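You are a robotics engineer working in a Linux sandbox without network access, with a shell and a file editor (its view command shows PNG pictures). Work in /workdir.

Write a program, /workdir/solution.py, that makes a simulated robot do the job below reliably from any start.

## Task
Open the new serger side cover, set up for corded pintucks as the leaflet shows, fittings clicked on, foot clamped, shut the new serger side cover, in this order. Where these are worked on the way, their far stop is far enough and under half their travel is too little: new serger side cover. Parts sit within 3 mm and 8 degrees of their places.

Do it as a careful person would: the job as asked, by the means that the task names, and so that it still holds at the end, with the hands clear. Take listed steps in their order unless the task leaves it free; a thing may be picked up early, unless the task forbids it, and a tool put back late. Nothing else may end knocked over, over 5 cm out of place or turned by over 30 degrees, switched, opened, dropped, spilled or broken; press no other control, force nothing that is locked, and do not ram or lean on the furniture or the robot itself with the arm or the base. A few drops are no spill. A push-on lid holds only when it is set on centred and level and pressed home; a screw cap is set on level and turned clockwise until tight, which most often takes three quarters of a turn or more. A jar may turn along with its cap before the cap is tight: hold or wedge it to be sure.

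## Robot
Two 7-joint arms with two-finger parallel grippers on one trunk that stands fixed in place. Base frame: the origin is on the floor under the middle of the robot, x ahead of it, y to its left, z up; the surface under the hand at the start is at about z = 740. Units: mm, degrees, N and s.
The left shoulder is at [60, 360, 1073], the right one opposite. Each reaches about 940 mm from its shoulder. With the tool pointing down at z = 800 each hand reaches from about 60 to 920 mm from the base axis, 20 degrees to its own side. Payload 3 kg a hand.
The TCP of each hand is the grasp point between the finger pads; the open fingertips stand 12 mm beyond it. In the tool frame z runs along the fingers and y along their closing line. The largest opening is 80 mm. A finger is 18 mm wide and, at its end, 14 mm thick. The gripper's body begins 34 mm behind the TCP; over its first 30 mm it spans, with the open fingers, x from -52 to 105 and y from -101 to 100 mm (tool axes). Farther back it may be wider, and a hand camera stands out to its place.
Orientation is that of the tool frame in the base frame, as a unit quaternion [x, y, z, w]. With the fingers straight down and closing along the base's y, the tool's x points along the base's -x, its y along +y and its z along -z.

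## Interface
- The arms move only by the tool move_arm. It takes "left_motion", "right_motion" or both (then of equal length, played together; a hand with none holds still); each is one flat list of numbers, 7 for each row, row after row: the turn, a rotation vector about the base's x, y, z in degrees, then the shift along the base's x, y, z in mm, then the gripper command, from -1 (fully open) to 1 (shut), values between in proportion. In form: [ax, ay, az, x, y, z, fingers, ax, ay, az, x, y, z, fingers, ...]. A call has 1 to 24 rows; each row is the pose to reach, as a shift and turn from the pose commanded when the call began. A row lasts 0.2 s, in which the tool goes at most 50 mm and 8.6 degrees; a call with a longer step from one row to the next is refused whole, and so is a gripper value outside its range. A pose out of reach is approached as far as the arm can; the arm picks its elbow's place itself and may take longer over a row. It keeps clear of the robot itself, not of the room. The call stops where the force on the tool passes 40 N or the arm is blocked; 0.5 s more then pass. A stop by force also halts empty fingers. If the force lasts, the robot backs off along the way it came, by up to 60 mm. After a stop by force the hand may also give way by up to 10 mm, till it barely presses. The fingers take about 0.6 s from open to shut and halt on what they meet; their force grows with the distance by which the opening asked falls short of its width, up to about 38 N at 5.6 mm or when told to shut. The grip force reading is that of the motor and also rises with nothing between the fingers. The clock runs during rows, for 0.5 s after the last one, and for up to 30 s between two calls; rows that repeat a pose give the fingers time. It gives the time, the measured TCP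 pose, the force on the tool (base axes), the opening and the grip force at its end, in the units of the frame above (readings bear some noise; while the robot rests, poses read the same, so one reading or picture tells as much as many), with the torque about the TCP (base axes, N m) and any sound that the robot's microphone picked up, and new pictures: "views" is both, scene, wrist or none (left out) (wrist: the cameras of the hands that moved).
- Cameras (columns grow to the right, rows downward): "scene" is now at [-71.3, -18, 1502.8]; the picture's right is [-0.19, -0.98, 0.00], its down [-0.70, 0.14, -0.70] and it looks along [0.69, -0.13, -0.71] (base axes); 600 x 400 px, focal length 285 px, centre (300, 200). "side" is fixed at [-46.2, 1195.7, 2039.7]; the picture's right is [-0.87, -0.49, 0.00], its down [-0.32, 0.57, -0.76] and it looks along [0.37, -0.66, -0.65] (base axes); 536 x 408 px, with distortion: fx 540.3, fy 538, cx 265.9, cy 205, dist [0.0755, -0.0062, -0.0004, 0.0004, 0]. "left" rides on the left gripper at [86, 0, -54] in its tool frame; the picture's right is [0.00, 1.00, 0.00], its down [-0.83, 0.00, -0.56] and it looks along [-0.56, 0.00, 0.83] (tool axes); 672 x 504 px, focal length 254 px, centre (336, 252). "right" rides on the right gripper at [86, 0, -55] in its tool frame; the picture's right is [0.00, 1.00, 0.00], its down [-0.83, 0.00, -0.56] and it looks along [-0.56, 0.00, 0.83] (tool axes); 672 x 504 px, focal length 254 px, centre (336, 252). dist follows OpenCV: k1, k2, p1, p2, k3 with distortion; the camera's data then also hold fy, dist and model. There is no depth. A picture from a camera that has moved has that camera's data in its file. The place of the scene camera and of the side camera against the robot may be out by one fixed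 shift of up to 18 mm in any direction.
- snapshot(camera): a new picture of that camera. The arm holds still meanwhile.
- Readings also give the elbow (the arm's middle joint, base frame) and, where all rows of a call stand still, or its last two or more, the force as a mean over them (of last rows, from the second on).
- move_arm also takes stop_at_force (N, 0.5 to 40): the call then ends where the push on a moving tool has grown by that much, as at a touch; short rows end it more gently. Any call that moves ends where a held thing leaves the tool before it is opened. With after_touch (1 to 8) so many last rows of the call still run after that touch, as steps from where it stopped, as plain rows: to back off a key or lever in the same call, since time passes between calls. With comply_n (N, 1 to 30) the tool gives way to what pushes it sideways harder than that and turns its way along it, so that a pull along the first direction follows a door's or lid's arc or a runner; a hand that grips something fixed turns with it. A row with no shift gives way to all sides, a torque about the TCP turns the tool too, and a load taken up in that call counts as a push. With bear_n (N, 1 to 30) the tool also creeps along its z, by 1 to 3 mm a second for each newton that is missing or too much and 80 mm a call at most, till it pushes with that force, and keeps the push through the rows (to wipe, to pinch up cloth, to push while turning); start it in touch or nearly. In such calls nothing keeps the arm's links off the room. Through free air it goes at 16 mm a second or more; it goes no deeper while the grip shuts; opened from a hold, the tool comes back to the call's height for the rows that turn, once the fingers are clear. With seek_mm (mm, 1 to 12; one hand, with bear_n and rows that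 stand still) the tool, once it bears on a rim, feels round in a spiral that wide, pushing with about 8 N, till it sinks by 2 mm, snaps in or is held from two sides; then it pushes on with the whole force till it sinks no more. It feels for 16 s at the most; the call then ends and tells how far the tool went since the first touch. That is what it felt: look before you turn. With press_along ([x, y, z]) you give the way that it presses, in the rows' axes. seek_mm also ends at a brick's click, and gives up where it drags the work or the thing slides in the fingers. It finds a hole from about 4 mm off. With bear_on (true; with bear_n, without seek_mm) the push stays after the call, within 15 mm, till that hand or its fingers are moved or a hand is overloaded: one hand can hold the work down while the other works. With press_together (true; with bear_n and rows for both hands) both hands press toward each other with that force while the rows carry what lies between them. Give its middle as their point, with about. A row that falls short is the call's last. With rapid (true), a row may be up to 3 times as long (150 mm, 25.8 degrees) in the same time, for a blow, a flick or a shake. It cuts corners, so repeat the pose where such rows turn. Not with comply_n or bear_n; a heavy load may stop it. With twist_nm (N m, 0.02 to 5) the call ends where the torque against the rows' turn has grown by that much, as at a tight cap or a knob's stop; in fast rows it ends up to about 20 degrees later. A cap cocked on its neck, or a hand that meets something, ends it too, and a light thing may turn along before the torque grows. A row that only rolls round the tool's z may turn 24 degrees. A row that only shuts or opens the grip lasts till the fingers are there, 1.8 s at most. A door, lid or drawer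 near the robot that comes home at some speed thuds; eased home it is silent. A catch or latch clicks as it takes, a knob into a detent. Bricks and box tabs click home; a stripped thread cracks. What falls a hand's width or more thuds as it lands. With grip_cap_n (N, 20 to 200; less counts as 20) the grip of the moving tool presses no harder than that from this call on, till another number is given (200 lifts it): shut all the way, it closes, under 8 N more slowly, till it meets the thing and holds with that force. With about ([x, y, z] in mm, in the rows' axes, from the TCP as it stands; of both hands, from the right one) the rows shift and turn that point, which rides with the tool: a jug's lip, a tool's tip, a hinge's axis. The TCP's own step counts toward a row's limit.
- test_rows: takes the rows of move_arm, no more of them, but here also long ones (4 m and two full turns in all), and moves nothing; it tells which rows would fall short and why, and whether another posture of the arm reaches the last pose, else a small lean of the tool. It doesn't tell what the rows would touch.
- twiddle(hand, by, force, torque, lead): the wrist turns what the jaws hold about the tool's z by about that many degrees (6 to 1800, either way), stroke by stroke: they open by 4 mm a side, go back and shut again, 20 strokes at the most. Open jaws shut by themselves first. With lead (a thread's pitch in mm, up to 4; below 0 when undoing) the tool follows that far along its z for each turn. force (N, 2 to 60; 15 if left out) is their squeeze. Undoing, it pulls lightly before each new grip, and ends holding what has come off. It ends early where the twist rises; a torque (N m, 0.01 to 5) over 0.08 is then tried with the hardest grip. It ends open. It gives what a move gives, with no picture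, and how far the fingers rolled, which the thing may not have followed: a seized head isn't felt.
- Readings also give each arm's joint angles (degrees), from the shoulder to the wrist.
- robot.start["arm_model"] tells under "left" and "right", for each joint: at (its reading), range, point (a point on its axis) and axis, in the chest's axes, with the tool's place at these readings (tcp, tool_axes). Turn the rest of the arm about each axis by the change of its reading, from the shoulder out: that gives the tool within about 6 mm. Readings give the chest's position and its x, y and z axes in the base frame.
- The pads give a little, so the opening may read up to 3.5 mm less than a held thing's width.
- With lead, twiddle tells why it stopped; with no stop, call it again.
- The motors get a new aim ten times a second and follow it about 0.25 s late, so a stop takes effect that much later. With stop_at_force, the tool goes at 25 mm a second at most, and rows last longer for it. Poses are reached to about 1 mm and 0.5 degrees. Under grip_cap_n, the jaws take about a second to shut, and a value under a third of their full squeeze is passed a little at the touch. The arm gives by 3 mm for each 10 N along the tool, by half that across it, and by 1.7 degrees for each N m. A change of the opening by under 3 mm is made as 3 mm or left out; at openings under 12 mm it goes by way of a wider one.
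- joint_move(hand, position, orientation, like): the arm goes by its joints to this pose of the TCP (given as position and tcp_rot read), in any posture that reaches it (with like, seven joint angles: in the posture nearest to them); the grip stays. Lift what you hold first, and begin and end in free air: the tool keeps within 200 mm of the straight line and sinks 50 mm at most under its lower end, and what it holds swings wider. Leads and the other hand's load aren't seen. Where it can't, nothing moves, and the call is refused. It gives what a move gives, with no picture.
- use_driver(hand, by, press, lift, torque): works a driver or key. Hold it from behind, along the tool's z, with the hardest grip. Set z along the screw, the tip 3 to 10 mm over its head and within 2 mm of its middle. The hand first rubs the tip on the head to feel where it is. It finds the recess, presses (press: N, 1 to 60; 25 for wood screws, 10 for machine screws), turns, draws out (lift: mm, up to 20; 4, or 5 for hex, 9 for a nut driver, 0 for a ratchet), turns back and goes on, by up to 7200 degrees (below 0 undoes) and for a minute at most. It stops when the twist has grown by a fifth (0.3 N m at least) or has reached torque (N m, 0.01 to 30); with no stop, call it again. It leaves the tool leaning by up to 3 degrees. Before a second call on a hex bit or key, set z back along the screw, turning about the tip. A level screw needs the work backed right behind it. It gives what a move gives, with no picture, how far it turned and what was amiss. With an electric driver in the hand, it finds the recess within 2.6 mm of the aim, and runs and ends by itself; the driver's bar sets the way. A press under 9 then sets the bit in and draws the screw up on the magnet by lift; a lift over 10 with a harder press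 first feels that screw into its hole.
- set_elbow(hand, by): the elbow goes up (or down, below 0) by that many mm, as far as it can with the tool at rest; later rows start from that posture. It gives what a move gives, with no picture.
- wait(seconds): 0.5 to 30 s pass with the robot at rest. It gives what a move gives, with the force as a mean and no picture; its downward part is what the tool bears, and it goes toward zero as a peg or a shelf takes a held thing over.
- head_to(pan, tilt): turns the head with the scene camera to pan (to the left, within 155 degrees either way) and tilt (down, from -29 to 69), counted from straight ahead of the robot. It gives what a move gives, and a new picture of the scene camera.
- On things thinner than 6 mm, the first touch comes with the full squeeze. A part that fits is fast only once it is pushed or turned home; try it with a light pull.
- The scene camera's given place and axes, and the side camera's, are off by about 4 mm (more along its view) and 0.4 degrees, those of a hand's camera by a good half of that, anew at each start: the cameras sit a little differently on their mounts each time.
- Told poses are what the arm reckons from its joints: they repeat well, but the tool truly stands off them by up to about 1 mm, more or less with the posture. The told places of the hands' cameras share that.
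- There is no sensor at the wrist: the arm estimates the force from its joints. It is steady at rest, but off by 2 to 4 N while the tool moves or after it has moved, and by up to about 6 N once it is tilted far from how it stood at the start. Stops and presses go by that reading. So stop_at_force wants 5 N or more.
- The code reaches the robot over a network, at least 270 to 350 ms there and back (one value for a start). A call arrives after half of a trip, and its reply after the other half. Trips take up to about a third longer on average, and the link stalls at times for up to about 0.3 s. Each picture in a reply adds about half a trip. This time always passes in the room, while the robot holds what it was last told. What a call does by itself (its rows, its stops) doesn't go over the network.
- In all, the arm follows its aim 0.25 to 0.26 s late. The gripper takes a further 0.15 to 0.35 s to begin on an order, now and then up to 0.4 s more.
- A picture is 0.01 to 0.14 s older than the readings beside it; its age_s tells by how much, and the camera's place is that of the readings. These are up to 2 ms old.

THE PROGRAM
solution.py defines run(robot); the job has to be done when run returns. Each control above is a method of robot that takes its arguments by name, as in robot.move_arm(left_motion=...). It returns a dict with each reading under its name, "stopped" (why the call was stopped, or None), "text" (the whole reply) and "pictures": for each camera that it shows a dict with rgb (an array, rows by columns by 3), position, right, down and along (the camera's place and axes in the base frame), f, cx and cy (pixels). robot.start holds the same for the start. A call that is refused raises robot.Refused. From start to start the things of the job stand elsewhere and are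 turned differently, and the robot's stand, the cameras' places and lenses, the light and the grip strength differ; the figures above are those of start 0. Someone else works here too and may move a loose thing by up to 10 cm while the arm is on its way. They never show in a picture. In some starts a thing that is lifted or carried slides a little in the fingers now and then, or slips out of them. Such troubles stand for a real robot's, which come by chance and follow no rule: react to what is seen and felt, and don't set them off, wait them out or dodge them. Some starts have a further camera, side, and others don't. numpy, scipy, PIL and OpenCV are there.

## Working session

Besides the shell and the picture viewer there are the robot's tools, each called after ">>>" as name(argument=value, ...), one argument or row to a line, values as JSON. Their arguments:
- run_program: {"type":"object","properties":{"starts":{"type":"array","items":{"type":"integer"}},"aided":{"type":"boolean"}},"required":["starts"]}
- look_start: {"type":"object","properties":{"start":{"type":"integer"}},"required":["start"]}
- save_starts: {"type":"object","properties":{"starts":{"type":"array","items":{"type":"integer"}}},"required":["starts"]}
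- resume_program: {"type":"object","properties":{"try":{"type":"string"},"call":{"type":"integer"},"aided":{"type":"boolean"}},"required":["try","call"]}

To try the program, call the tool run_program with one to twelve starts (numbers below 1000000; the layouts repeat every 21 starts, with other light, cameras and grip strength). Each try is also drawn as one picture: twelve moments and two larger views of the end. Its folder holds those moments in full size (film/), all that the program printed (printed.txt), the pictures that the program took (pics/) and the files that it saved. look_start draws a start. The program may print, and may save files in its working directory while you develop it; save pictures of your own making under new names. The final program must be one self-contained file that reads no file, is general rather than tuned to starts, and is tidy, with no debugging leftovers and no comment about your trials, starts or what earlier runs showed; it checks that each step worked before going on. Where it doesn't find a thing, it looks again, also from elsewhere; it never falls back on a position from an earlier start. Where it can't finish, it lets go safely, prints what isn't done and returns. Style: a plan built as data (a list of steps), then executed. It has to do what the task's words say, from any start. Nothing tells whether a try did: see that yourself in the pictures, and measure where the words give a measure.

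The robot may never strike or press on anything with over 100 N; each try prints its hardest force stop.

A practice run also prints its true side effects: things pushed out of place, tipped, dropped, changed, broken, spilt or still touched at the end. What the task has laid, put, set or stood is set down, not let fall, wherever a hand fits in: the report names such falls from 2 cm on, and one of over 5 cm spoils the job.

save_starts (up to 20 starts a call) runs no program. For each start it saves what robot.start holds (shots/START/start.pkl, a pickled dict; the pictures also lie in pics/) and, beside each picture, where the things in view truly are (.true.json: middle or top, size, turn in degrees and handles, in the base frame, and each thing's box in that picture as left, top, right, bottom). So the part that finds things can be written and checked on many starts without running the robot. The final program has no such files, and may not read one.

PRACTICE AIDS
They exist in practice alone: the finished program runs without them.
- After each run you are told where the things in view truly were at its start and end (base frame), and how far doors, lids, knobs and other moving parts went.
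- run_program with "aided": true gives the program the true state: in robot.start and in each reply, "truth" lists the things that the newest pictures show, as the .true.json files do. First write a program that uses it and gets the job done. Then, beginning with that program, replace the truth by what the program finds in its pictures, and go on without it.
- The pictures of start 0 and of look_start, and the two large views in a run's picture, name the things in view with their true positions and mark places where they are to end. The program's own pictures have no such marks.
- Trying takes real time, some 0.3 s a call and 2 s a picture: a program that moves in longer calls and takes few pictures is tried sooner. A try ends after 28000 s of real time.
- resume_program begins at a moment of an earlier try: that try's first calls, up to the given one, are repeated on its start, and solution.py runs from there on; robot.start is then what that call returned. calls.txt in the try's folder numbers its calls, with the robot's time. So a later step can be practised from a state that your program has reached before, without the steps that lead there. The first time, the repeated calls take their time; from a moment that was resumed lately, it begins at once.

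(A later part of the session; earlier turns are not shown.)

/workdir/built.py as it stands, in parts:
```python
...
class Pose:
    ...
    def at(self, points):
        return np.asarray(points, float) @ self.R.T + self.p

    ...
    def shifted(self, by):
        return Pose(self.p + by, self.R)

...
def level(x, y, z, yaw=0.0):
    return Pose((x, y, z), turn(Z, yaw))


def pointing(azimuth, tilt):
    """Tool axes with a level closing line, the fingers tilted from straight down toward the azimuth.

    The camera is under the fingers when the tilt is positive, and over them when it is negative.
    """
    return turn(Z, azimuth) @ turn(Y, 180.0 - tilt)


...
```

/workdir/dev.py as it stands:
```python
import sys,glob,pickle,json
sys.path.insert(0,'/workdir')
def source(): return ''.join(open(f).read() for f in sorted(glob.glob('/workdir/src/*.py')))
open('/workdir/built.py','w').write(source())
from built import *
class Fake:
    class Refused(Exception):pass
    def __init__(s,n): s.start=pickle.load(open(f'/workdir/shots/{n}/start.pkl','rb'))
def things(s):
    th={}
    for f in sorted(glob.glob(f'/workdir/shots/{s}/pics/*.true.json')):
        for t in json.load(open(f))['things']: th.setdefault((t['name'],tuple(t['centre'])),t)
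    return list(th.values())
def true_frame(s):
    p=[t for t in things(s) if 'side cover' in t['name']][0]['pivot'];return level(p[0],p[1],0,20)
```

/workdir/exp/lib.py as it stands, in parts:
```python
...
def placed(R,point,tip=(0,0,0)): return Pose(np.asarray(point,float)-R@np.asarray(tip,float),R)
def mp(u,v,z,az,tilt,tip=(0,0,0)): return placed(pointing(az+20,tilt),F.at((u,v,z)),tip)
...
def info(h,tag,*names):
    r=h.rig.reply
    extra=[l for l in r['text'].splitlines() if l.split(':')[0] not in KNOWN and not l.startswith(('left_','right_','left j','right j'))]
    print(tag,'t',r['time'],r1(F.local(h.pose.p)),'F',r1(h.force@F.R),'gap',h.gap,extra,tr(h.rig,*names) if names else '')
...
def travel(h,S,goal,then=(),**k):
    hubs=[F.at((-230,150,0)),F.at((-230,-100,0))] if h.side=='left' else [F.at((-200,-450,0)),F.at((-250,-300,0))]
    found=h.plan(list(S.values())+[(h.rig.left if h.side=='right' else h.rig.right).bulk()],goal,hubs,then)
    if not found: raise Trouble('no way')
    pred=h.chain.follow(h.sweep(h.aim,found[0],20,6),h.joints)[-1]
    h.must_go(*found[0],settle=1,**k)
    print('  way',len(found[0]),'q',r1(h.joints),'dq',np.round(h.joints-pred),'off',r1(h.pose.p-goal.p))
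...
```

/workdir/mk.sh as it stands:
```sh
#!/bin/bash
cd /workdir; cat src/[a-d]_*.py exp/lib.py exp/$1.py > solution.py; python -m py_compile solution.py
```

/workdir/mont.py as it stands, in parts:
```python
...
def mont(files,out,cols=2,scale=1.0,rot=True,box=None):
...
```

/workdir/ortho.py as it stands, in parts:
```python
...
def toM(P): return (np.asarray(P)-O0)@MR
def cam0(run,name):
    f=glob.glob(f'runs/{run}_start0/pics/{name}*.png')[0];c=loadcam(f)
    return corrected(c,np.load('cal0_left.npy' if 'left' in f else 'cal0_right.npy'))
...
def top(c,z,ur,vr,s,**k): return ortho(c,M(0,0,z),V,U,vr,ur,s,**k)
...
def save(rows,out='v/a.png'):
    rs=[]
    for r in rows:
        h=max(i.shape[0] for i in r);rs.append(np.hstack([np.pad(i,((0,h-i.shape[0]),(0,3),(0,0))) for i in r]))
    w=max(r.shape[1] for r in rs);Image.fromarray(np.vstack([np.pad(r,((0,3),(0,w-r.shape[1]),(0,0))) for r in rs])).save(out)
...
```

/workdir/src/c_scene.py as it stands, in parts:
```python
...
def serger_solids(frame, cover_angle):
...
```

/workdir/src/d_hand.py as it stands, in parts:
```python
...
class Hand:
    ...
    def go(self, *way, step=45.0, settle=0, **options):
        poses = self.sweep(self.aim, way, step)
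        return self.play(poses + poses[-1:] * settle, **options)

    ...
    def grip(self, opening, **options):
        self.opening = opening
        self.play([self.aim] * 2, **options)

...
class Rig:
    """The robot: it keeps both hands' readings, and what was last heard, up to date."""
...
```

```bash
cd /workdir && for f in exp/e5.py exp/e6.py exp/e7.py exp/e8.py exp/e9.py exp/e10.py exp/e11.py; do echo "### $f"; cat $f; done; echo; cat geo.py ba.py ortho.py mont.py
```

```text
### exp/e5.py


def run(robot):
    rig=Rig(robot);L=rig.left;R=rig.right
    S=serger_solids(F,0)
    LOW=(9,0,12)
    foot=level(593,250,760,-81)
    g=placed(pointing(9,30),foot.at((0,-8,-2.5)),LOW)
    L.opening=34
    travel(L,S,g.shifted(60*Z),views='wrist');info(L,'over foot','foot')
    L.go(g,step=10,stop_at_force=8,settle=2,views='wrist');info(L,'at foot','foot')
    L.grip(0,views='wrist');info(L,'grip','foot')
    L.go(g.shifted(40*Z),step=10,settle=2,views='wrist');info(L,'lift','foot')
    p=mp(-60-8,-70.3,854,0,30,LOW)
    travel(L,S,p.shifted(20*Z-15*U),views='wrist');info(L,'over plate','foot')
    L.go(p.shifted(5*Z),step=10)
    L.go(p.shifted(-3*Z),step=1,stop_at_force=6,views='wrist');info(L,'down','foot')
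    L.grip(28,views='wrist');info(L,'open','foot')
    L.go(L.aim.shifted(20*Z-15*U),step=10,settle=2,views='wrist');info(L,'up','foot')
    guide=level(605,200,756,-81)
    g=placed(pointing(-81,0),guide.at((3,0,3)),(0,0,12))
    L.opening=26
    travel(L,S,g.shifted(50*Z),views='wrist');info(L,'over guide','guide')
    L.go(g,step=10,stop_at_force=8,settle=2,views='wrist');info(L,'at guide','guide')
    L.grip(0,views='wrist');info(L,'grip','guide')
    L.go(g.shifted(40*Z),step=10,settle=2,views='wrist');info(L,'lift','guide')
    p=mp(-10,260,743,-110,0,(0,0,12))
    travel(L,S,p.shifted(30*Z));L.go(p.shifted(5*Z),step=10)
    L.go(p.shifted(-3*Z),step=1,stop_at_force=6,views='wrist');info(L,'down','guide')
    L.grip(26);L.go(L.aim.shifted(50*Z),settle=2,views='wrist');info(L,'up','guide')
    # cover
    def tab(a,out=0):
        cover=F@Pose(HINGE,turn(X,-a))
        return placed(pointing(109.9,-(80-a/5)),cover.at((-29.5,5.5+out,83)),(7,0,8))
    L.opening=56
    travel(L,S,tab(0,50),views='wrist');info(L,'before tab','cover')
    L.go(tab(0),step=5,stop_at_force=8,settle=2,views='wrist');info(L,'at tab','cover')
    L.grip(0);info(L,'grip')
    for a0 in (0,10,20,30,40,50):
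        ok=L.play([tab(a) for a in np.arange(a0+2,min(a0+10,58)+1,2)]+[tab(min(a0+10,58))],stop_at_force=25,views='both');info(L,f'pull {a0+10}','cover')
        if not ok:break
    L.grip(56);L.go(L.aim.backed(40),settle=2,views='both');info(L,'off','cover')
    S=serger_solids(F,55)
    travel(L,S,mp(-100,-70,900,0,35),views='wrist');info(L,'see foot','foot')
### exp/e6.py


def run(robot):
    rig=Rig(robot);L=rig.left;R=rig.right
    S=serger_solids(F,55)
    LOW=(9,0,12)
    # right camera watches
    travel(R,S,look(R,(-130,-230,1020),(-40,-70,860),(0,0,1)),views='wrist')
    def toe(u,z=0): return mp(u-16,-70.3,854.8+z,0,48,LOW)
    L.opening=30
    travel(L,S,toe(-60.8,20).shifted(-15*U))
    L.go(toe(-60.8,4),step=8)
    L.go(toe(-60.8,-4),step=1,stop_at_force=6);info(L,'touch','foot')
    z=F.local(L.pose.at(LOW))[2]-854+0.3;print('z',z)
    L.go(toe(-60.8,z),settle=1)
    L.grip(0,views='wrist');info(L,'grip','foot')
    for u in (-50,-42,-36,-33,-31,-29,-27,-25):
        ok=L.go(toe(u,z),step=1,stop_at_force=20,settle=2);info(L,f'push {u}')
        rig.call('snapshot',camera='right');print(tr(rig,'tuck foot'))
        if not ok:break
    print(rig.reply['text'])
### exp/e7.py


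def run(robot):
    rig=Rig(robot);L=rig.left;R=rig.right
    S=serger_solids(F,55)
    LOW=(9,0,12)
    L.opening=0
    L.go(L.aim.shifted(-4*U),step=1,settle=2)
    L.grip(28);L.go(L.aim.shifted(-25*U+15*Z),step=8,settle=1,views='wrist');info(L,'off','tuck foot')
    rig.call('snapshot',camera='right');print(tr(rig,'tuck foot'))
    R.go(R.aim.shifted(-150*V+50*Z))
    L.opening=0
    def knob(a,up=0):
        k=Pose(LEVER_PIVOT,turn(Y,-a)).at((-23,0,0))
        return mp(k[0]-10,33.5,k[2]+8+up,89.9,-78,(-9,0,12)).shifted(3.7*V)
    travel(L,S,knob(0,12).shifted(30*V),views='wrist');info(L,'before','lever','tuck foot')
    L.go(knob(0,6),step=6,stop_at_force=8,views='wrist');info(L,'over','lever','tuck foot')
    travel(R,S,look(R,(-200,-130,930),(-30,-70,860),(0,0,1)),views='wrist')
    for a in (0,10,20,30,40,50,60):
        ok=L.go(knob(a),step=1.5,stop_at_force=25,settle=1,views='wrist');info(L,f'lever {a}','lever')
        rig.call('snapshot',camera='right');print(tr(rig,'tuck foot','presser bar'))
        if not ok:break
    L.go(L.aim.shifted(5*Z),L.aim.shifted(8*Z+40*V),step=8,views='wrist');info(L,'off','lever')
    rig.call('snapshot',camera='right');print(tr(rig,'tuck foot','presser bar'))
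### exp/e8.py


def run(robot):
    rig=Rig(robot);L=rig.left;R=rig.right
    S=serger_solids(F,55)
    LOW=(9,0,12)
    R.go(R.aim.shifted(-250*V+80*Z-50*U))
    def toe(u,z=0): return mp(u-16,-70.3,856.3+z,0,48,LOW)
    L.opening=30
    travel(L,S,toe(-28.8,15).shifted(-25*U))
    L.go(toe(-28.8,3),toe(-28.8),step=5,stop_at_force=6);info(L,'at','tuck foot')
    L.grip(0,views='wrist');info(L,'grip','tuck foot')
    for u in (-30,-31,-32,-33):
        ok=L.go(toe(u),step=1,stop_at_force=9,settle=2,views='wrist');info(L,f'pull {u}','tuck foot')
        if not ok:break
    L.go(toe(-28.8),step=1,settle=2)
    L.grip(28);L.go(L.aim.shifted(-25*U+15*Z),step=8,settle=1,views='wrist');info(L,'off','tuck foot')
    guide=level(420,315,740,-90)
    g=placed(pointing(0,28),guide.at((3.5,0,6)),LOW)
    L.opening=26
    travel(L,S,g.shifted(40*Z),views='wrist');info(L,'over','guide')
    L.go(g,step=6,stop_at_force=8,settle=2,views='wrist');info(L,'at guide','guide')
    L.grip(0,views='wrist');info(L,'grip','guide')
    L.go(g.shifted(40*Z),step=10,settle=2,views='wrist');info(L,'lift','guide')
    p=mp(-73.5,-72.5-3.5,849+6,0,28,LOW)
    travel(L,S,p.shifted(25*Z),views='wrist');info(L,'over pocket','guide')
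    L.go(p.shifted(9*Z),step=5,settle=1,views='wrist');info(L,'near','guide')
    for z in (5,3,1,-1,-3,-5):
        ok=L.go(p.shifted(z*Z),step=1,stop_at_force=25,settle=1,views='wrist');info(L,f'down {z}','guide')
        if not ok:break
### exp/e9.py


def run(robot):
    rig=Rig(robot);L=rig.left;R=rig.right
    S=serger_solids(F,55)
    LOW=(9,0,12)
    L.grip(22,views='wrist');info(L,'open','guide')
    L.go(L.aim.shifted(25*Z),step=8,settle=1,views='wrist');info(L,'up','guide')
    travel(L,S,mp(-95,-72,900,0,12),views='wrist');info(L,'look','guide')
    L.opening=0
    p=mp(-73.5,-76,865,0,30,LOW)
    travel(L,S,p.shifted(20*Z),views='wrist')
    L.go(p.shifted(-8*Z),step=1,stop_at_force=6,views='wrist');info(L,'touch','guide')
    print(F.local(L.pose.at(LOW)))
    for k in range(6):
        ok=L.go(L.aim.shifted(-2*Z),step=1,stop_at_force=30,settle=1,views='wrist');info(L,f'down {k}','guide')
        if not ok or L.force[2]>28:break
    L.go(L.aim.shifted(25*Z),step=8,settle=1,views='wrist');info(L,'up','guide')
    travel(L,S,mp(-95,-72,900,0,12),views='wrist');info(L,'look','guide')
### exp/e10.py


def run(robot):
    rig=Rig(robot);L=rig.left;R=rig.right
    S=serger_solids(F,55)
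    R.go(R.aim.shifted(-250*V+80*Z-50*U))
    L.opening=80
    for p in (mp(-100,-30,905,-35,12),mp(-105,-60,885,0,10),mp(-110,-60,910,0,10),mp(-120,-60,900,0,-3),mp(-130,-100,900,15,0)):
        try: travel(L,S,p,views='wrist')
        except Trouble as e: print(e)
### exp/e11.py


def run(robot):
    rig=Rig(robot);L=rig.left;R=rig.right
    S=serger_solids(F,55)
    LOW=(9,0,12)
    guide=level(420,315,740,-90)
    g=placed(pointing(0,28),guide.at((4,-2.5,6.3)),LOW)
    L.opening=22
    L.go(g.shifted(15*Z),step=8)
    L.go(g,step=6,stop_at_force=8,settle=2,views='wrist');info(L,'at guide','guide')
    L.grip(0,views='wrist');info(L,'grip','guide')
    L.go(g.shifted(40*Z),step=10,settle=2,views='wrist');info(L,'lift','guide')
    p=mp(-74-2.5,-70.5,849+6.5,0,28,LOW)
    travel(L,S,p.shifted(25*Z),views='wrist');info(L,'over pocket','guide')
    L.go(p.shifted(9*Z),step=5,settle=1,views='wrist');info(L,'near','guide')
    for z in (5,3,1,-1,-3,-5,-7,-9):
        ok=L.go(p.shifted(z*Z),step=1,stop_at_force=25,settle=1,views='wrist');info(L,f'down {z}','guide')
        if not ok or L.force[2]>25:break
    L.grip(22,views='wrist');info(L,'open','guide')
    L.go(L.aim.shifted(25*Z),step=8,settle=1,views='wrist');info(L,'up','guide')

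import numpy as np, json, cv2, glob, pickle
from PIL import Image
from scipy.spatial.transform import Rotation as Rot
def loadcam(png):
    c=json.load(open(png[:-4]+'.json'))
    for k in ('position','right','down','along'): c[k]=np.array(c[k],float)
    c['rgb']=np.array(Image.open(png).convert('RGB'))
    return c
def ray(c,u,v):
    d=c['along']+c['right']*(u-c['cx'])/c['f']+c['down']*(v-c['cy'])/c['f']
    return d/np.linalg.norm(d)
def onz(c,u,v,z):
    d=ray(c,u,v); return c['position']+d*(z-c['position'][2])/d[2]
def proj(c,P):
    q=np.asarray(P,float)-c['position']
    z=q@c['along']
    return np.stack([c['cx']+c['f']*(q@c['right'])/z,c['cy']+c['f']*(q@c['down'])/z],-1)
def tri(obs):
    A=np.zeros((3,3));b=np.zeros(3)
    for c,u,v in obs:
        d=ray(c,u,v);M=np.eye(3)-np.outer(d,d);A+=M;b+=M@c['position']
    P=np.linalg.solve(A,b)
    return P,[np.round(proj(c,P)-(u,v),1) for c,u,v in obs]
from geo import *
from scipy.optimize import least_squares
def camR(c): 
    return Rot.from_matrix(np.array([c['right'],c['down'],c['along']]).T).as_matrix()
def corrected(c,x):
    R=camR(c);d=dict(c);d['position']=c['position']+R@x[:3];R=R@Rot.from_rotvec(x[3:6]/200).as_matrix()
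    d['right'],d['down'],d['along']=R.T
    if len(x)>6:d['f']=c['f']+x[6]
    return d
sift=cv2.SIFT_create(3000,contrastThreshold=0.015,enable_precise_upscale=True)
def feats(c):
    g=cv2.cvtColor(c['rgb'],cv2.COLOR_RGB2GRAY);m=np.full(g.shape,255,np.uint8);m[455:]=0
    cv2.fillPoly(m,[np.array([[170,312],[248,312],[248,400],[150,470],[40,470]]),np.array([[502,312],[424,312],[424,400],[522,470],[632,470]])],0)
    k,d=sift.detectAndCompute(g,m);return np.array([p.pt for p in k]),d
def rays(c,uv,off=0.0):
    d=np.c_[(uv[:,0]+off-c['cx'])/c['f'],(uv[:,1]+off-c['cy'])/c['f'],np.ones(len(uv))]@np.array([c['right'],c['down'],c['along']])
    return d/np.linalg.norm(d,axis=1)[:,None]
def epi(a,b,ua,ub):
    da,db=rays(a,ua),rays(b,ub);t=b['position']-a['position']
    na=np.cross(t,db);nb=np.cross(t,da)
    e=np.sum(np.cross(da,db)*t,1)
    return e/np.sqrt(np.sum(na**2,1)+np.sum(nb**2,1))*a['f']
def pairs(cams):
    F=[feats(c) for c in cams];P=[];bf=cv2.BFMatcher()
    for i in range(len(cams)):
        for j in range(i):
            if np.linalg.norm(cams[i]['position']-cams[j]['position'])<25: continue
            m=[a for a,b in bf.knnMatch(F[i][1],F[j][1],k=2) if a.distance<0.7*b.distance]
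            if len(m)<8: continue
            ua=F[i][0][[a.queryIdx for a in m]];ub=F[j][0][[a.trainIdx for a in m]]
            ok=np.abs(epi(cams[i],cams[j],ua,ub))<5
            if ok.sum()>=8:P.append((i,j,ua[ok],ub[ok]))
    return P
def solve(cams,P,n=6):
    def res(x):
        cs=[corrected(c,x) for c in cams]
        return np.concatenate([epi(cs[i],cs[j],a,b) for i,j,a,b in P])
    r0=res(np.zeros(n))
    s=least_squares(res,np.zeros(n),loss='cauchy',f_scale=0.3,diff_step=None,x_scale=1)
    print(len(r0),np.median(abs(r0)),np.median(abs(s.fun)),np.round(s.x,2),np.round(np.sqrt(np.diag(np.linalg.inv(s.jac.T@s.jac)))*0.3,2))
    return s.x
if __name__=='__main__':
    for side in('left','right'):
        for runs in (['003'],['004'],['003','004']):
            fs=[f for r in runs for f in sorted(glob.glob(f'runs/{r}_start0/pics/*_{side}.png'))]
            if len(fs)<4: continue
            cams=[loadcam(f) for f in fs];P=pairs(cams);print(side,runs,len(P));solve(cams,P);solve(cams,P,7)
from ba import *
YAW=np.radians(20)
U=np.array([np.cos(YAW),np.sin(YAW),0]);V=np.array([-np.sin(YAW),np.cos(YAW),0]);Z=np.array([0,0,1.])
MR=np.array([U,V,Z]).T
O0=np.array([518,70,0.])
def M(u,v,z): return O0+U*u+V*v+Z*z
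def toM(P): return (np.asarray(P)-O0)@MR
def cam0(run,name):
    f=glob.glob(f'runs/{run}_start0/pics/{name}*.png')[0];c=loadcam(f)
    return corrected(c,np.load('cal0_left.npy' if 'left' in f else 'cal0_right.npy'))
def ortho(c,org,ex,ey,xr,yr,s,grid=10,gain=1.0):
    xs=np.arange(xr[0],xr[1],np.sign(xr[1]-xr[0])/s);ys=np.arange(yr[0],yr[1],np.sign(yr[1]-yr[0])/s)
    X,Y=np.meshgrid(xs,ys);P=np.asarray(org,float)+X[...,None]*np.asarray(ex,float)+Y[...,None]*np.asarray(ey,float)
    uv=proj(c,P).astype(np.float32);im=cv2.remap(c['rgb'],uv[...,0],uv[...,1],cv2.INTER_CUBIC)
    im=np.clip(im*gain,0,255).astype(np.uint8)
    if grid:
        gx=range(int(np.ceil(min(xr)/grid))*grid,int(max(xr))+1,grid);gy=range(int(np.ceil(min(yr)/grid))*grid,int(max(yr))+1,grid)
        for x in gx:
            px=int(round(abs(x-xr[0])*s));cv2.putText(im,str(x),(px-10,10),0,0.33,(255,0,255),1)
            for y in gy: 
                py=int(round(abs(y-yr[0])*s));cv2.drawMarker(im,(px,py),(0,255,255),cv2.MARKER_CROSS,4)
        for y in gy: cv2.putText(im,str(y),(0,int(abs(y-yr[0])*s)+4),0,0.33,(255,0,255),1)
    return im
def top(c,z,ur,vr,s,**k): return ortho(c,M(0,0,z),V,U,vr,ur,s,**k)
def side(c,v,ur,zr,s,**k): return ortho(c,M(0,v,0),U,Z,ur,zr,s,**k)
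def front(c,u,vr,zr,s,**k): return ortho(c,M(u,0,0),V,Z,vr,zr,s,**k)
def save(rows,out='v/a.png'):
    rs=[]
    for r in rows:
        h=max(i.shape[0] for i in r);rs.append(np.hstack([np.pad(i,((0,h-i.shape[0]),(0,3),(0,0))) for i in r]))
    w=max(r.shape[1] for r in rs);Image.fromarray(np.vstack([np.pad(r,((0,3),(0,w-r.shape[1]),(0,0))) for r in rs])).save(out)
def zoom(c,u,v,r,s,step=10,gain=1.0):
    X,Y=np.meshgrid(u+r-np.arange(2*r*s)/s,v+r-np.arange(2*r*s)/s)
    im=cv2.remap(c['rgb'],X.astype(np.float32),Y.astype(np.float32),cv2.INTER_CUBIC);im=np.clip(im*gain,0,255).astype(np.uint8)
    for x in range(int(np.ceil((u-r)/step))*step,int(u+r),step):
        px=int((u+r-x)*s);cv2.putText(im,str(x),(px-10,10),0,0.33,(255,0,255),1)
        for y in range(int(np.ceil((v-r)/step))*step,int(v+r),step):
            cv2.drawMarker(im,(px,int((v+r-y)*s)),(0,255,255),cv2.MARKER_CROSS,4)
    for y in range(int(np.ceil((v-r)/step))*step,int(v+r),step): cv2.putText(im,str(y),(0,int((v+r-y)*s)+4),0,0.33,(255,0,255),1)
    return im
def zoomat(c,P,r,s,**k):
    u,v=proj(c,P);return zoom(c,int(u),int(v),r,s,**k)
def vplane(cam,P,r,zr,s,**k):
    d=np.array([P[0],P[1],0.])-cam['position'];d[2]=0;d/=np.linalg.norm(d)
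    return ortho(cam,[P[0],P[1],0],np.cross(d,Z),Z,(-r,r),zr,s,**k)
import sys,glob
from PIL import Image, ImageDraw
def mont(files,out,cols=2,scale=1.0,rot=True,box=None):
    ims=[]
    for f in files:
        im=Image.open(f).convert('RGB')
        if rot and ('left' in f or 'right' in f): im=im.rotate(180)
        if box: im=im.crop(box)
        if scale!=1: im=im.resize((int(im.width*scale),int(im.height*scale)),Image.LANCZOS)
        ImageDraw.Draw(im).text((3,3),f.split('/')[-1][:-4],fill=(255,255,0)); ims.append(im)
    w=max(i.width for i in ims);h=max(i.height for i in ims)
    W=Image.new('RGB',(w*cols,h*((len(ims)+cols-1)//cols)))
    for i,im in enumerate(ims): W.paste(im,((i%cols)*w,(i//cols)*h))
    W.save(out)
```

```bash
cd /workdir && ls runs runs/017* runs/007_start0 runs/007_start0/pics | head -120; cat t_place.py; python - <<'E'
from dev import *
for t in things(0): print({k:v for k,v in t.items() if k!='box'})
E
```

```text
runs:
003_start0
004_start0
005_start0
006_start0
007_start0
008_start0
009_start0
010_start0
011_start0
012_start0
013_start0
014_start0
015_start0
016_start0
017_start0

runs/007_start0:
calls.txt
film
film.png
pics
printed.txt
solution.py

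runs/007_start0/pics:
000_left.json
000_left.png
000_right.json
000_right.png
000_scene.json
000_scene.png
000_side.json
000_side.png
001_left.json
001_left.png
003_left.json
003_left.png
004_left.json
004_left.png
006_left.json
006_left.png
009_left.json
009_left.png
011_left.json
011_left.png
013_left.json
013_left.png
014_left.json
014_left.png
017_left.json
017_left.png
018_left.json
018_left.png
020_left.json
020_left.png
021_left.json
021_left.png
025_left.json
025_left.png
028_left.json
028_left.png
031_left.json
031_left.png
032_left.json
032_left.png
035_left.json
035_left.png
035_scene.json
035_scene.png
036_left.json
036_left.png
036_scene.json
036_scene.png
037_left.json
037_left.png
037_scene.json
037_scene.png
038_left.json
038_left.png
038_scene.json
038_scene.png
039_left.json
039_left.png
039_scene.json
039_scene.png
040_left.json
040_left.png
040_scene.json
040_scene.png
042_left.json
042_left.png
042_scene.json
042_scene.png
045_left.json
045_left.png

runs/017_start0:
calls.txt
film
film.png
pics
printed.txt
solution.py
from dev import *
import sys,time
def ring(r,z,b,n=10): return np.array([((r-b)*np.cos(a),(r-b)*np.sin(a),z,b) for a in np.arange(n)*2*np.pi/n])
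jobs=[]
def solids_at(F,stage,k):
    S=serger_solids(F,55)
    for j in range(3):
        if stage=='holder' and j<k or stage=='cone' and j>k: S[f'h{j}']=Post(F.at((*CONE_PINS[j],DECK)),44,17,12.5)
        if stage=='cone' and j<k or stage in('reel','cap'): S[f'c{j}']=Post(F.at((*CONE_PINS[j],DECK+3)),112,28.5,14.5)
    if stage=='cap': S['reel']=Post(F.at((*REEL_PIN,DECK)),36,21)
    S.pop(f'pin {k}')
    return list(S.values())
def search(rig,F,stage,k,hand,zt,zh,gap,tilts=range(-80,81,10)):
    S=solids_at(F,stage,k);pin=(CONE_PINS+[REEL_PIN])[k]
    own=hand.balls(gap);out=[]
    for tilt in tilts:
        cand=[]
        azs=np.arange(-180,180,5)
        P=[[Pose(F.at((*pin,z)),pointing(az,tilt)) for z in (zh,(zh+zt)/2,zt)] for az in azs]
        c=clearance(S,[[carried(own,p) for p in ps] for ps in P]).min(1)
        best=None
        for i in np.argsort(-c):
            if c[i]<0 or best and c[i]<best[0]: break
            ps=P[i];sh=hand.chain.points[0]
            ok=True
            for p in ps[::2]:
                f=p.p-207*p.R[:,2];d=sh-f;a=d@p.R[:,2]
                if np.hypot(a,np.sqrt(d@d-a*a)-88)>716: ok=False
            if not ok: continue
            pre=Pose(sh+(ps[0].p-sh)*0.75+(0,0,120),ps[0].R)
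            q=hand.chain.follow(hand.sweep(hand.pose,[pre,ps[0]],60,15)+ps,hand.joints)
            if q is None: continue
            cc=min(c[i],clearance(S,[hand.chain.balls(x) for x in q[-3:]]).min())
            if best is None or cc>best[0]: best=(cc,azs[i])
        if best and best[0]>0: out.append(f'{tilt}:({best[1]},{best[0]:.0f})')
    return ' '.join(out)
if __name__=='__main__':
  for s in map(int,sys.argv[1:]):
    rig=Rig(Fake(s));F=true_frame(s);print('== layout',s,F.p)
    for stage,k,zt,zh,gap in [('holder',0,990,1055,36),('holder',1,990,1055,36),('holder',2,990,1055,36),('cone',0,1045,1105,46),('cone',1,1045,1105,46),('cone',2,1045,1105,46),('reel',3,982,1047,52),('cap',3,998,1027,30)]:
        for hand in (rig.right,rig.left):
            if hand is rig.left and k>=2: continue
            print(stage,k,hand.side,search(rig,F,stage,k,hand,zt,zh,gap),flush=True)
{'name': 'new serger side cover', 'centre': [479.0, 31.0, 809.0], 'handles': [[487.0, 66.0, 841.0]], 'moves': 'turns', 'axis': [-0.94, -0.34, 0.0], 'pivot': [518.0, 70.0, 758.0], 'now': -0.0, 'shut_open': [0.0, 55.0]}
{'name': 'corded tuck foot', 'centre': [593.0, 250.0, 764.0], 'size': [19.0, 42.0, 8.0], 'yaw': -81.0, 'tilt': 0, 'foot_top_z': [760.0, 768.0]}
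{'name': 'cone holder', 'centre': [605.0, -250.0, 762.0], 'size': [50.0, 50.0, 44.0], 'yaw': -110.0, 'tilt': 0, 'foot_top_z': [740.0, 784.0]}
{'name': 'serger cone', 'centre': [760.0, -444.0, 796.0], 'size': [55.0, 55.0, 112.0], 'yaw': -95.0, 'tilt': 0, 'foot_top_z': [740.0, 852.0]}
{'name': 'cone holder', 'centre': [587.0, -406.0, 762.0], 'size': [50.0, 50.0, 44.0], 'yaw': -95.0, 'tilt': 0, 'foot_top_z': [740.0, 784.0]}
{'name': 'serger cone', 'centre': [675.0, -543.0, 796.0], 'size': [55.0, 55.0, 112.0], 'yaw': -88.0, 'tilt': 0, 'foot_top_z': [740.0, 852.0]}
{'name': 'cone holder', 'centre': [547.0, -521.0, 762.0], 'size': [50.0, 50.0, 44.0], 'yaw': -95.0, 'tilt': 0, 'foot_top_z': [740.0, 784.0]}
{'name': 'serger cone', 'centre': [663.0, -399.0, 796.0], 'size': [55.0, 55.0, 112.0], 'yaw': -106.0, 'tilt': 0, 'foot_top_z': [740.0, 852.0]}
{'name': 'cord reel', 'centre': [394.0, -301.0, 758.0], 'size': [42.0, 42.0, 36.0], 'yaw': -106.0, 'tilt': 0, 'foot_top_z': [740.0, 776.0]}
{'name': 'pintuck guide', 'centre': [605.0, 200.0, 763.0], 'size': [30.0, 12.0, 15.0], 'yaw': -81.0, 'tilt': 0, 'foot_top_z': [756.0, 771.0]}
{'name': 'reel cap', 'centre': [512.0, -310.0, 746.0], 'size': [34.0, 34.0, 12.0], 'yaw': -103.0, 'tilt': 0, 'foot_top_z': [740.0, 752.0]}
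{'name': 'thread bar', 'centre': [830.0, -279.0, 840.0], 'size': [260.0, 27.0, 176.0], 'yaw': -177.0, 'tilt': 1, 'foot_top_z': [750.0, 929.0]}
{'name': 'new serger stitch length dial', 'centre': [622.0, -233.0, 962.0], 'handles': [[623.0, -237.0, 962.0]], 'moves': 'turns', 'axis': [-0.34, 0.94, 0.0], 'pivot': [618.0, -222.0, 962.0], 'now': 90.0, 'shut_open': [0.0, 180.0]}
{'name': 'new serger hem selector', 'centre': [571.0, -182.0, 964.0], 'handles': [[570.0, -182.0, 964.0]], 'moves': 'slides', 'axis': [0.0, 0.0, 1.0], 'now': -0.0, 'shut_open': [0.0, 14.0]}
{'name': 'new serger presser foot lever', 'centre': [491.0, 98.0, 912.0], 'handles': [[484.0, 96.0, 911.0]], 'moves': 'turns', 'axis': [0.34, -0.94, 0.0], 'pivot': [506.0, 104.0, 912.0], 'now': 0.0, 'shut_open': [0.0, 50.0]}
{'name': 'new serger speed slider', 'centre': [526.0, -50.0, 959.0], 'handles': [[525.0, -50.0, 959.0]], 'moves': 'slides', 'axis': [0.34, -0.94, 0.0], 'now': 0.0, 'shut_open': [0.0, 20.0]}
```

View /workdir/start0/pics/000_scene.png

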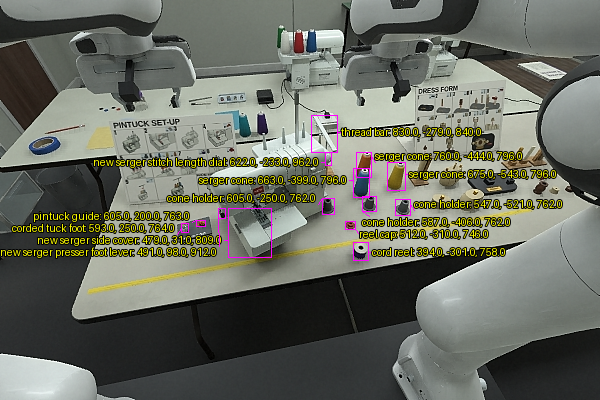

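```bash
cd /workdir && ls v; cat runs/017_start0/printed.txt | cut -c1-260; ls runs/017_start0/pics | grep png; cat runs/017_start0/calls.txt | tail -30 | cut -c1-150
```

```text
a.png
b.png
scenes0.png
scenes12.png
scenes18.png
scenes6.png
at guide t 216.9 [-9.8, 260.4, 761.2] F [1.1, -0.8, 0.0] gap 22.0 [] [('tuck guide', [-8.3, 263.7, 747.0], -90.0, 0)]
grip t 218.8 [-10.1, 260.3, 761.7] F [1.1, -1.3, 1.6] gap 9.5 [] [('tuck guide', [-8.3, 263.7, 747.0], -90.0, 0)]
lift t 221.1 [-10.2, 260.4, 801.1] F [0.5, 0.0, -0.3] gap 9.5 [] [('tuck guide', [-8.3, 263.7, 787.0], -90.0, 0)]
  way 3 q [-53.0, -72.1, 100.5, 126.9, 66.6, 46.2, 31.0] dq [-0. -0. -0. -0.  0.  0. -0.] off [-0.2, 0.5, -0.2]
over pocket t 227.8 [-74.2, -69.9, 895.1] F [0.7, -0.5, 0.0] gap 8.7 [] [('tuck guide', [-73.3, -67.0, 877.0], -71.0, 24)]
near t 229.9 [-74.5, -71.3, 883.2] F [-0.9, -0.7, 7.5] gap 8.7 [] [('tuck guide', [-73.7, -67.9, 866.0], -72.0, 19)]
down 5 t 232.0 [-75.0, -70.7, 879.9] F [-1.5, 0.9, 9.3] gap 8.7 [] [('tuck guide', [-74.3, -66.6, 863.0], -72.0, 16)]
down 3 t 233.6 [-75.3, -70.7, 878.1] F [-2.1, -0.3, 9.5] gap 9.1 [] [('tuck guide', [-74.3, -66.6, 862.0], -71.0, 19)]
down 1 t 235.3 [-75.7, -71.4, 877.3] F [-3.7, 1.6, 13.8] gap 9.1 [] [('tuck guide', [-74.6, -67.6, 861.0], -71.0, 21)]
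down -1 t 236.9 [-75.6, -71.5, 877.3] F [-4.6, 0.9, 18.3] gap 9.1 [] [('tuck guide', [-74.6, -67.6, 861.0], -71.0, 21)]
down -3 t 238.6 [-75.8, -71.2, 877.3] F [-3.2, 0.4, 22.6] gap 9.1 [] [('tuck guide', [-74.6, -67.6, 861.0], -71.0, 21)]
down -5 t 240.3 [-75.7, -71.4, 877.3] F [-5.2, 2.1, 27.4] gap 9.1 [] [('tuck guide', [-74.6, -67.6, 861.0], -71.0, 21)]
open t 242.9 [-76.0, -71.5, 877.7] F [1.4, -0.1, -0.6] gap 22.0 [] [('tuck guide', [-74.6, -67.6, 861.0], -71.0, 25)]
up t 244.9 [-74.2, -70.2, 890.1] F [1.6, -1.0, -0.4] gap 22.0 [] [('tuck guide', [-72.7, -68.2, 862.0], -68.0, 8)]
125_left.png
128_left.png
129_left.png
130_left.png
131_left.png
133_left.png
134_left.png
135_left.png
136_left.png
137_left.png
138_left.png
139_left.png
141_left.png
142_left.png
77 173.2 s move_arm
78 173.7 s snapshot
79 176.2 s move_arm
80 179.2 s move_arm
81 186.2 s move_arm
82 187.9 s move_arm
83 190.2 s move_arm
84 191.9 s move_arm
85 193.7 s move_arm
86 195.6 s move_arm
87 197.3 s move_arm
88 199.2 s move_arm
89 201.6 s move_arm
90 203.8 s move_arm
91 205.6 s move_arm
92 213.2 s move_arm
93 215.0 s move_arm
94 216.9 s move_arm
95 218.8 s move_arm
96 221.1 s move_arm
97 227.8 s move_arm
98 229.9 s move_arm
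99 232.0 s move_arm
100 233.6 s move_arm
101 235.3 s move_arm
102 236.9 s move_arm
103 238.6 s move_arm
104 240.3 s move_arm
105 242.9 s move_arm
106 244.9 s move_arm
```

```bash
cd /workdir && python - <<'E'
from mont import *
import glob
fs=sorted(glob.glob('runs/017_start0/pics/*_left.png'))
mont([fs[i] for i in (0,1,2,3,4,5,10,12,13)],'v/a.png',cols=3,scale=2.4,box=(250,90,420,250))
E
```

```text
(no output)
```

View /workdir/v/a.png

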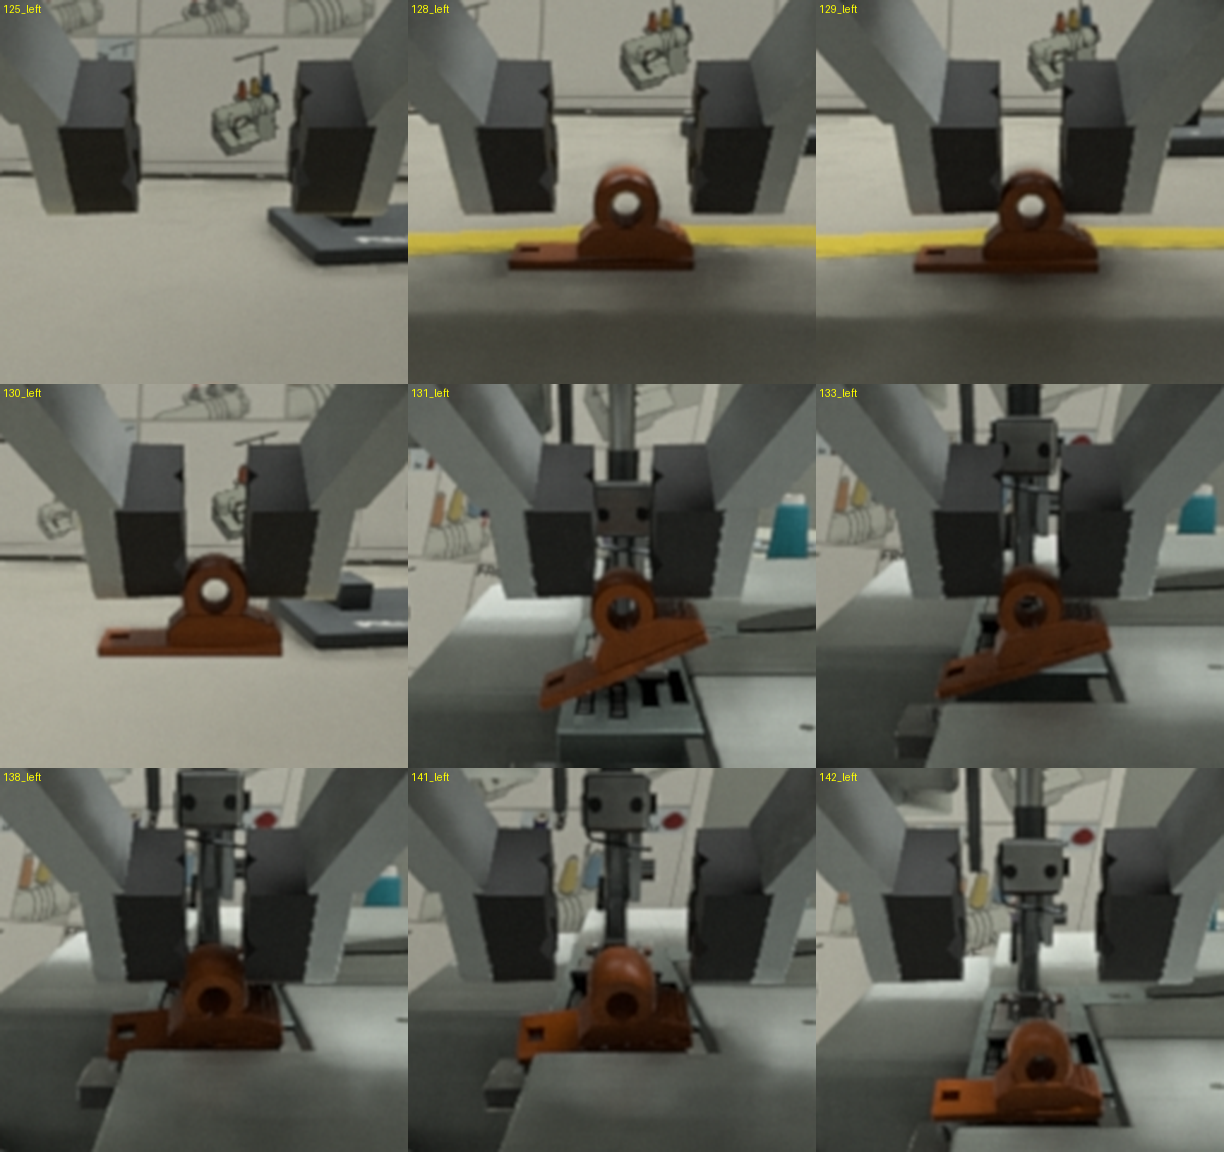

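```bash
cd /workdir && ls runs/016_start0/pics | grep png; python - <<'E'
from ortho import *
import glob,os
fs=sorted(glob.glob('runs/016_start0/pics/*_left.png'))
cs=[cam0('016',os.path.basename(f)[:-4]) for f in fs]
for c in cs: print(toM(c['position']).round(0))
rows=[[top(c,z,(-55,-95),(-40,-95),7,grid=5,gain=1.8) for c in cs[-3:]] for z in (854,849)]
save(rows)
E
```

```text
123_left.png
127_left.png
129_left.png
131_left.png
132_left.png
133_left.png
134_left.png
135_left.png
136_left.png
137_left.png
139_left.png
140_left.png
141_left.png
142_left.png
[-169.  -69.  858.]
[-156.   26.  843.]
[-173.  -69.  903.]
[-173.  -70.  887.]
[-173.  -69.  884.]
[-173.  -69.  881.]
[-173.  -70.  879.]
[-173.  -70.  878.]
[-173.  -70.  876.]
[-173.  -70.  876.]
[-173.  -70.  876.]
[-173.  -70.  876.]
[-174.  -70.  877.]
[-173.  -70.  894.]
```

View /workdir/v/a.png

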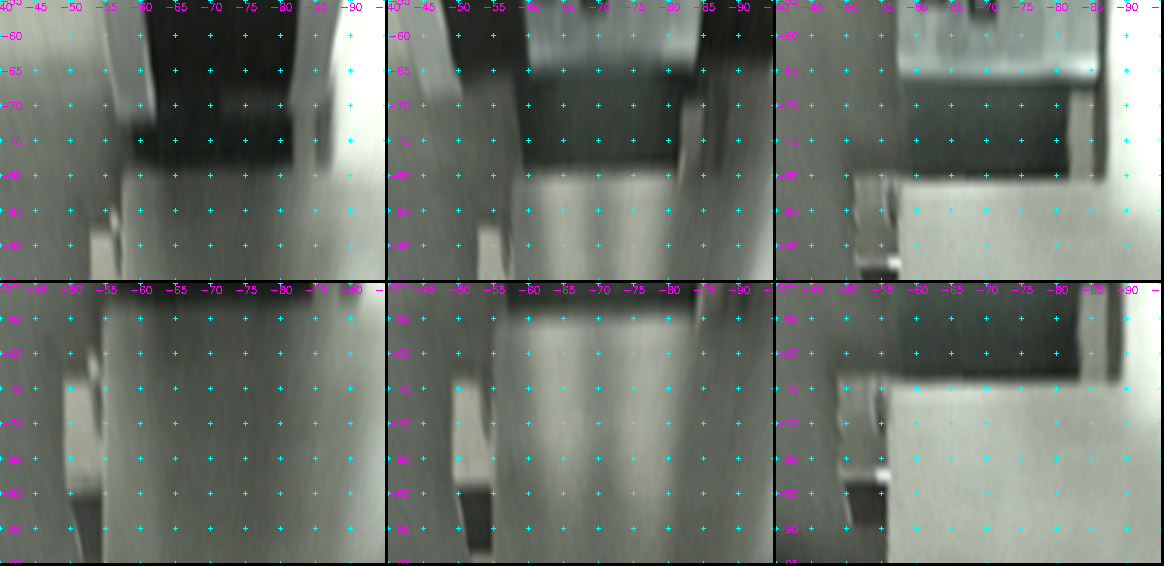

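```bash
cd /workdir && for r in 012 013 014 015 016; do echo $r $(ls runs/${r}_start0/pics | grep png | tr '\n' ' '); tail -n 3 runs/${r}_start0/printed.txt | cut -c1-200; done; python - <<'E'
from ortho import *
import glob,os
fs=sorted(glob.glob('runs/015_start0/pics/*_left.png'))
cs=[cam0('015',os.path.basename(f)[:-4]) for f in fs]
for c in cs: print(toM(c['position']).round(0))
rows=[[top(c,z,(-55,-95),(-40,-95),7,grid=5,gain=1.8) for c in cs[-3:]] for z in (854,849)]
save(rows)
E
```

```text
012 107_left.png 114_left.png 115_left.png 116_left.png 117_left.png 119_left.png 122_left.png 123_left.png 125_left.png 126_left.png 127_left.png 128_left.png 130_left.png 131_left.png 132_left.png 133_left.png 134_left.png 135_left.png 136_left.png
down -1 t 236.4 [-71.6, -76.6, 878.4] F [-1.4, 1.6, 22.8] gap 9.1 [] [('tuck guide', [-74.4, -72.9, 863.0], -71.0, 10)]
down -3 t 238.0 [-71.3, -76.6, 878.2] F [-1.8, 2.5, 27.4] gap 9.1 [] [('tuck guide', [-74.4, -72.9, 863.0], -71.0, 9)]
down -5 t 239.7 [-71.2, -76.4, 877.8] F [-1.7, 5.7, 32.1] gap 9.1 [] [('tuck guide', [-74.4, -72.9, 863.0], -71.0, 8)]
013 132_left.png 133_left.png 134_left.png
    if not found: raise Trouble('no way')
                  ^^^^^^^^^^^^^^^^^^^^^^^
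<run_path>.Trouble: no way
014 133_left.png 134_left.png 135_left.png 136_left.png 137_left.png 140_left.png 141_left.png 142_left.png 143_left.png 144_left.png 145_left.png 146_left.png 147_left.png
up t 256.1 [-71.2, -75.7, 895.3] F [2.4, 0.2, -0.9] gap 0.0 [] [('tuck guide', [-74.4, -72.9, 859.0], -70.0, 14)]
  way 1 q [-56.2, -63.8, 98.7, 124.7, 66.5, 57.7, 27.1] dq [-0.  0.  0.  0. -0. -1.  0.] off [0.2, -0.2, -0.2]
look t 257.9 [-94.8, -72.2, 899.8] F [0.5, -1.6, -0.2] gap 0.0 [] [('tuck guide', [-74.4, -72.9, 859.0], -70.0, 14)]
015 108_left.png 112_left.png 113_left.png 114_left.png 115_left.png 117_left.png
  way 1 q [-61.0, -34.0, 109.2, 130.4, 36.3, 39.9, 43.6] dq [-0. -0.  0. -0.  0.  0. -0.] off [0.2, -0.7, -1.0]
  way 1 q [-70.1, -29.5, 115.4, 127.5, 41.0, 47.8, 37.6] dq [ 0. -0. -0.  0.  0. -0. -0.] off [-0.1, -0.2, -0.8]
  way 1 q [-69.8, -36.0, 116.5, 121.1, 43.1, 49.8, 55.8] dq [-0.  1.  1.  0. -1. -1.  1.] off [-0.4, -0.7, -0.6]
016 123_left.png 127_left.png 129_left.png 131_left.png 132_left.png 133_left.png 134_left.png 135_left.png 136_left.png 137_left.png 139_left.png 140_left.png 141_left.png 142_left.png
down -9 t 237.3 [-74.3, -71.2, 868.3] F [-1.4, 2.1, 18.3] gap 0.0 ['stops so far: 2, the hardest at 63 N'] [('tuck guide', [-8.3, 263.7, 747.0], -90.0, 0)]
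open t 239.7 [-74.8, -71.6, 869.4] F [-2.2, 1.5, 3.1] gap 21.7 ['stops so far: 2, the hardest at 63 N'] [('tuck guide', [-8.3, 263.7, 747.0], -90.0, 0)]
up t 241.7 [-74.1, -70.4, 886.3] F [0.8, 0.4, -1.4] gap 22.0 ['stops so far: 2, the hardest at 63 N'] [('tuck guide', [-8.3, 263.7, 747.0], -90.0, 0)]
[ -20.  122. 1013.]
[-176.   25.  940.]
[-197.  -59.  922.]
[-202.  -59.  947.]
[-201.  -58.  957.]
[-212. -121.  953.]
```

View /workdir/v/a.png

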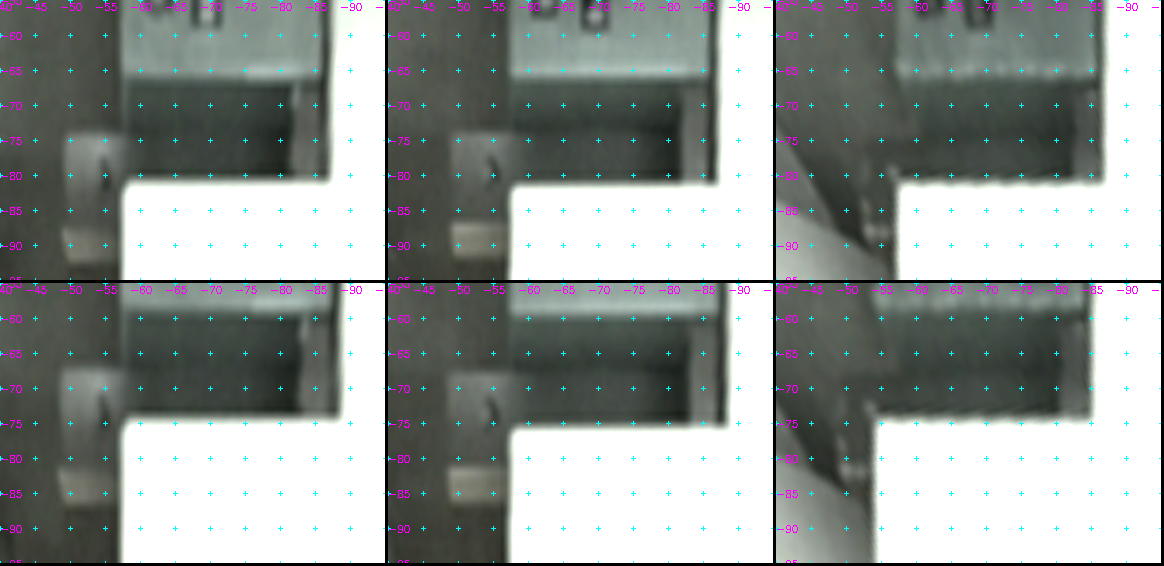

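```bash
cd /workdir && cat > exp/e12.py <<'E'


def run(robot):
    rig=Rig(robot);L=rig.left;R=rig.right
    S=serger_solids(F,55)
    LOW=(9,0,12)
    guide=level(420,315,740,-90)
    g=placed(pointing(0,28),guide.at((4,-2.5,6.3)),LOW)
    L.opening=14
    L.go(g.shifted(15*Z),step=8,settle=3)
    L.go(g.shifted(2*Z),step=6,settle=1)
    L.go(g.shifted(-5*Z),step=0.7,stop_at_force=5,views='wrist');info(L,'touch','guide')
    z=L.pose.at(LOW)[2]-740;print('corner',z)
    g=placed(pointing(0,28),guide.at((4,-2.5,z+0.3)),LOW)
    L.go(g,settle=2)
    L.grip(0,views='wrist');info(L,'grip','guide')
    L.go(g.shifted(40*Z),step=10,settle=2,views='wrist');info(L,'lift','guide')
    p=mp(-74.2-2.5,-70.7,849+z,0,28,LOW)
    travel(L,S,p.shifted(25*Z),views='wrist');info(L,'over pocket','guide')
    L.go(p.shifted(9*Z),step=5,settle=1,views='wrist');info(L,'near','guide')
    for dz in (5,3,1,-1,-3,-5,-7,-9):
        ok=L.go(p.shifted(dz*Z),step=1,stop_at_force=25,settle=1,views='wrist');info(L,f'down {dz}','guide')
        if not ok or L.force[2]>12:break
    L.grip(16,views='wrist');info(L,'open','guide')
    L.go(L.aim.shifted(25*Z),step=8,settle=1,views='wrist');info(L,'up','guide')
E
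./mk.sh e12; sed -n 88,96p runs/012_start0/calls.txt
```

```text
88 199.2 s move_arm
89 201.6 s move_arm
90 203.8 s move_arm
91 205.6 s move_arm
92 213.2 s move_arm
93 216.2 s move_arm
94 218.1 s move_arm
95 220.4 s move_arm
96 227.3 s move_arm
```

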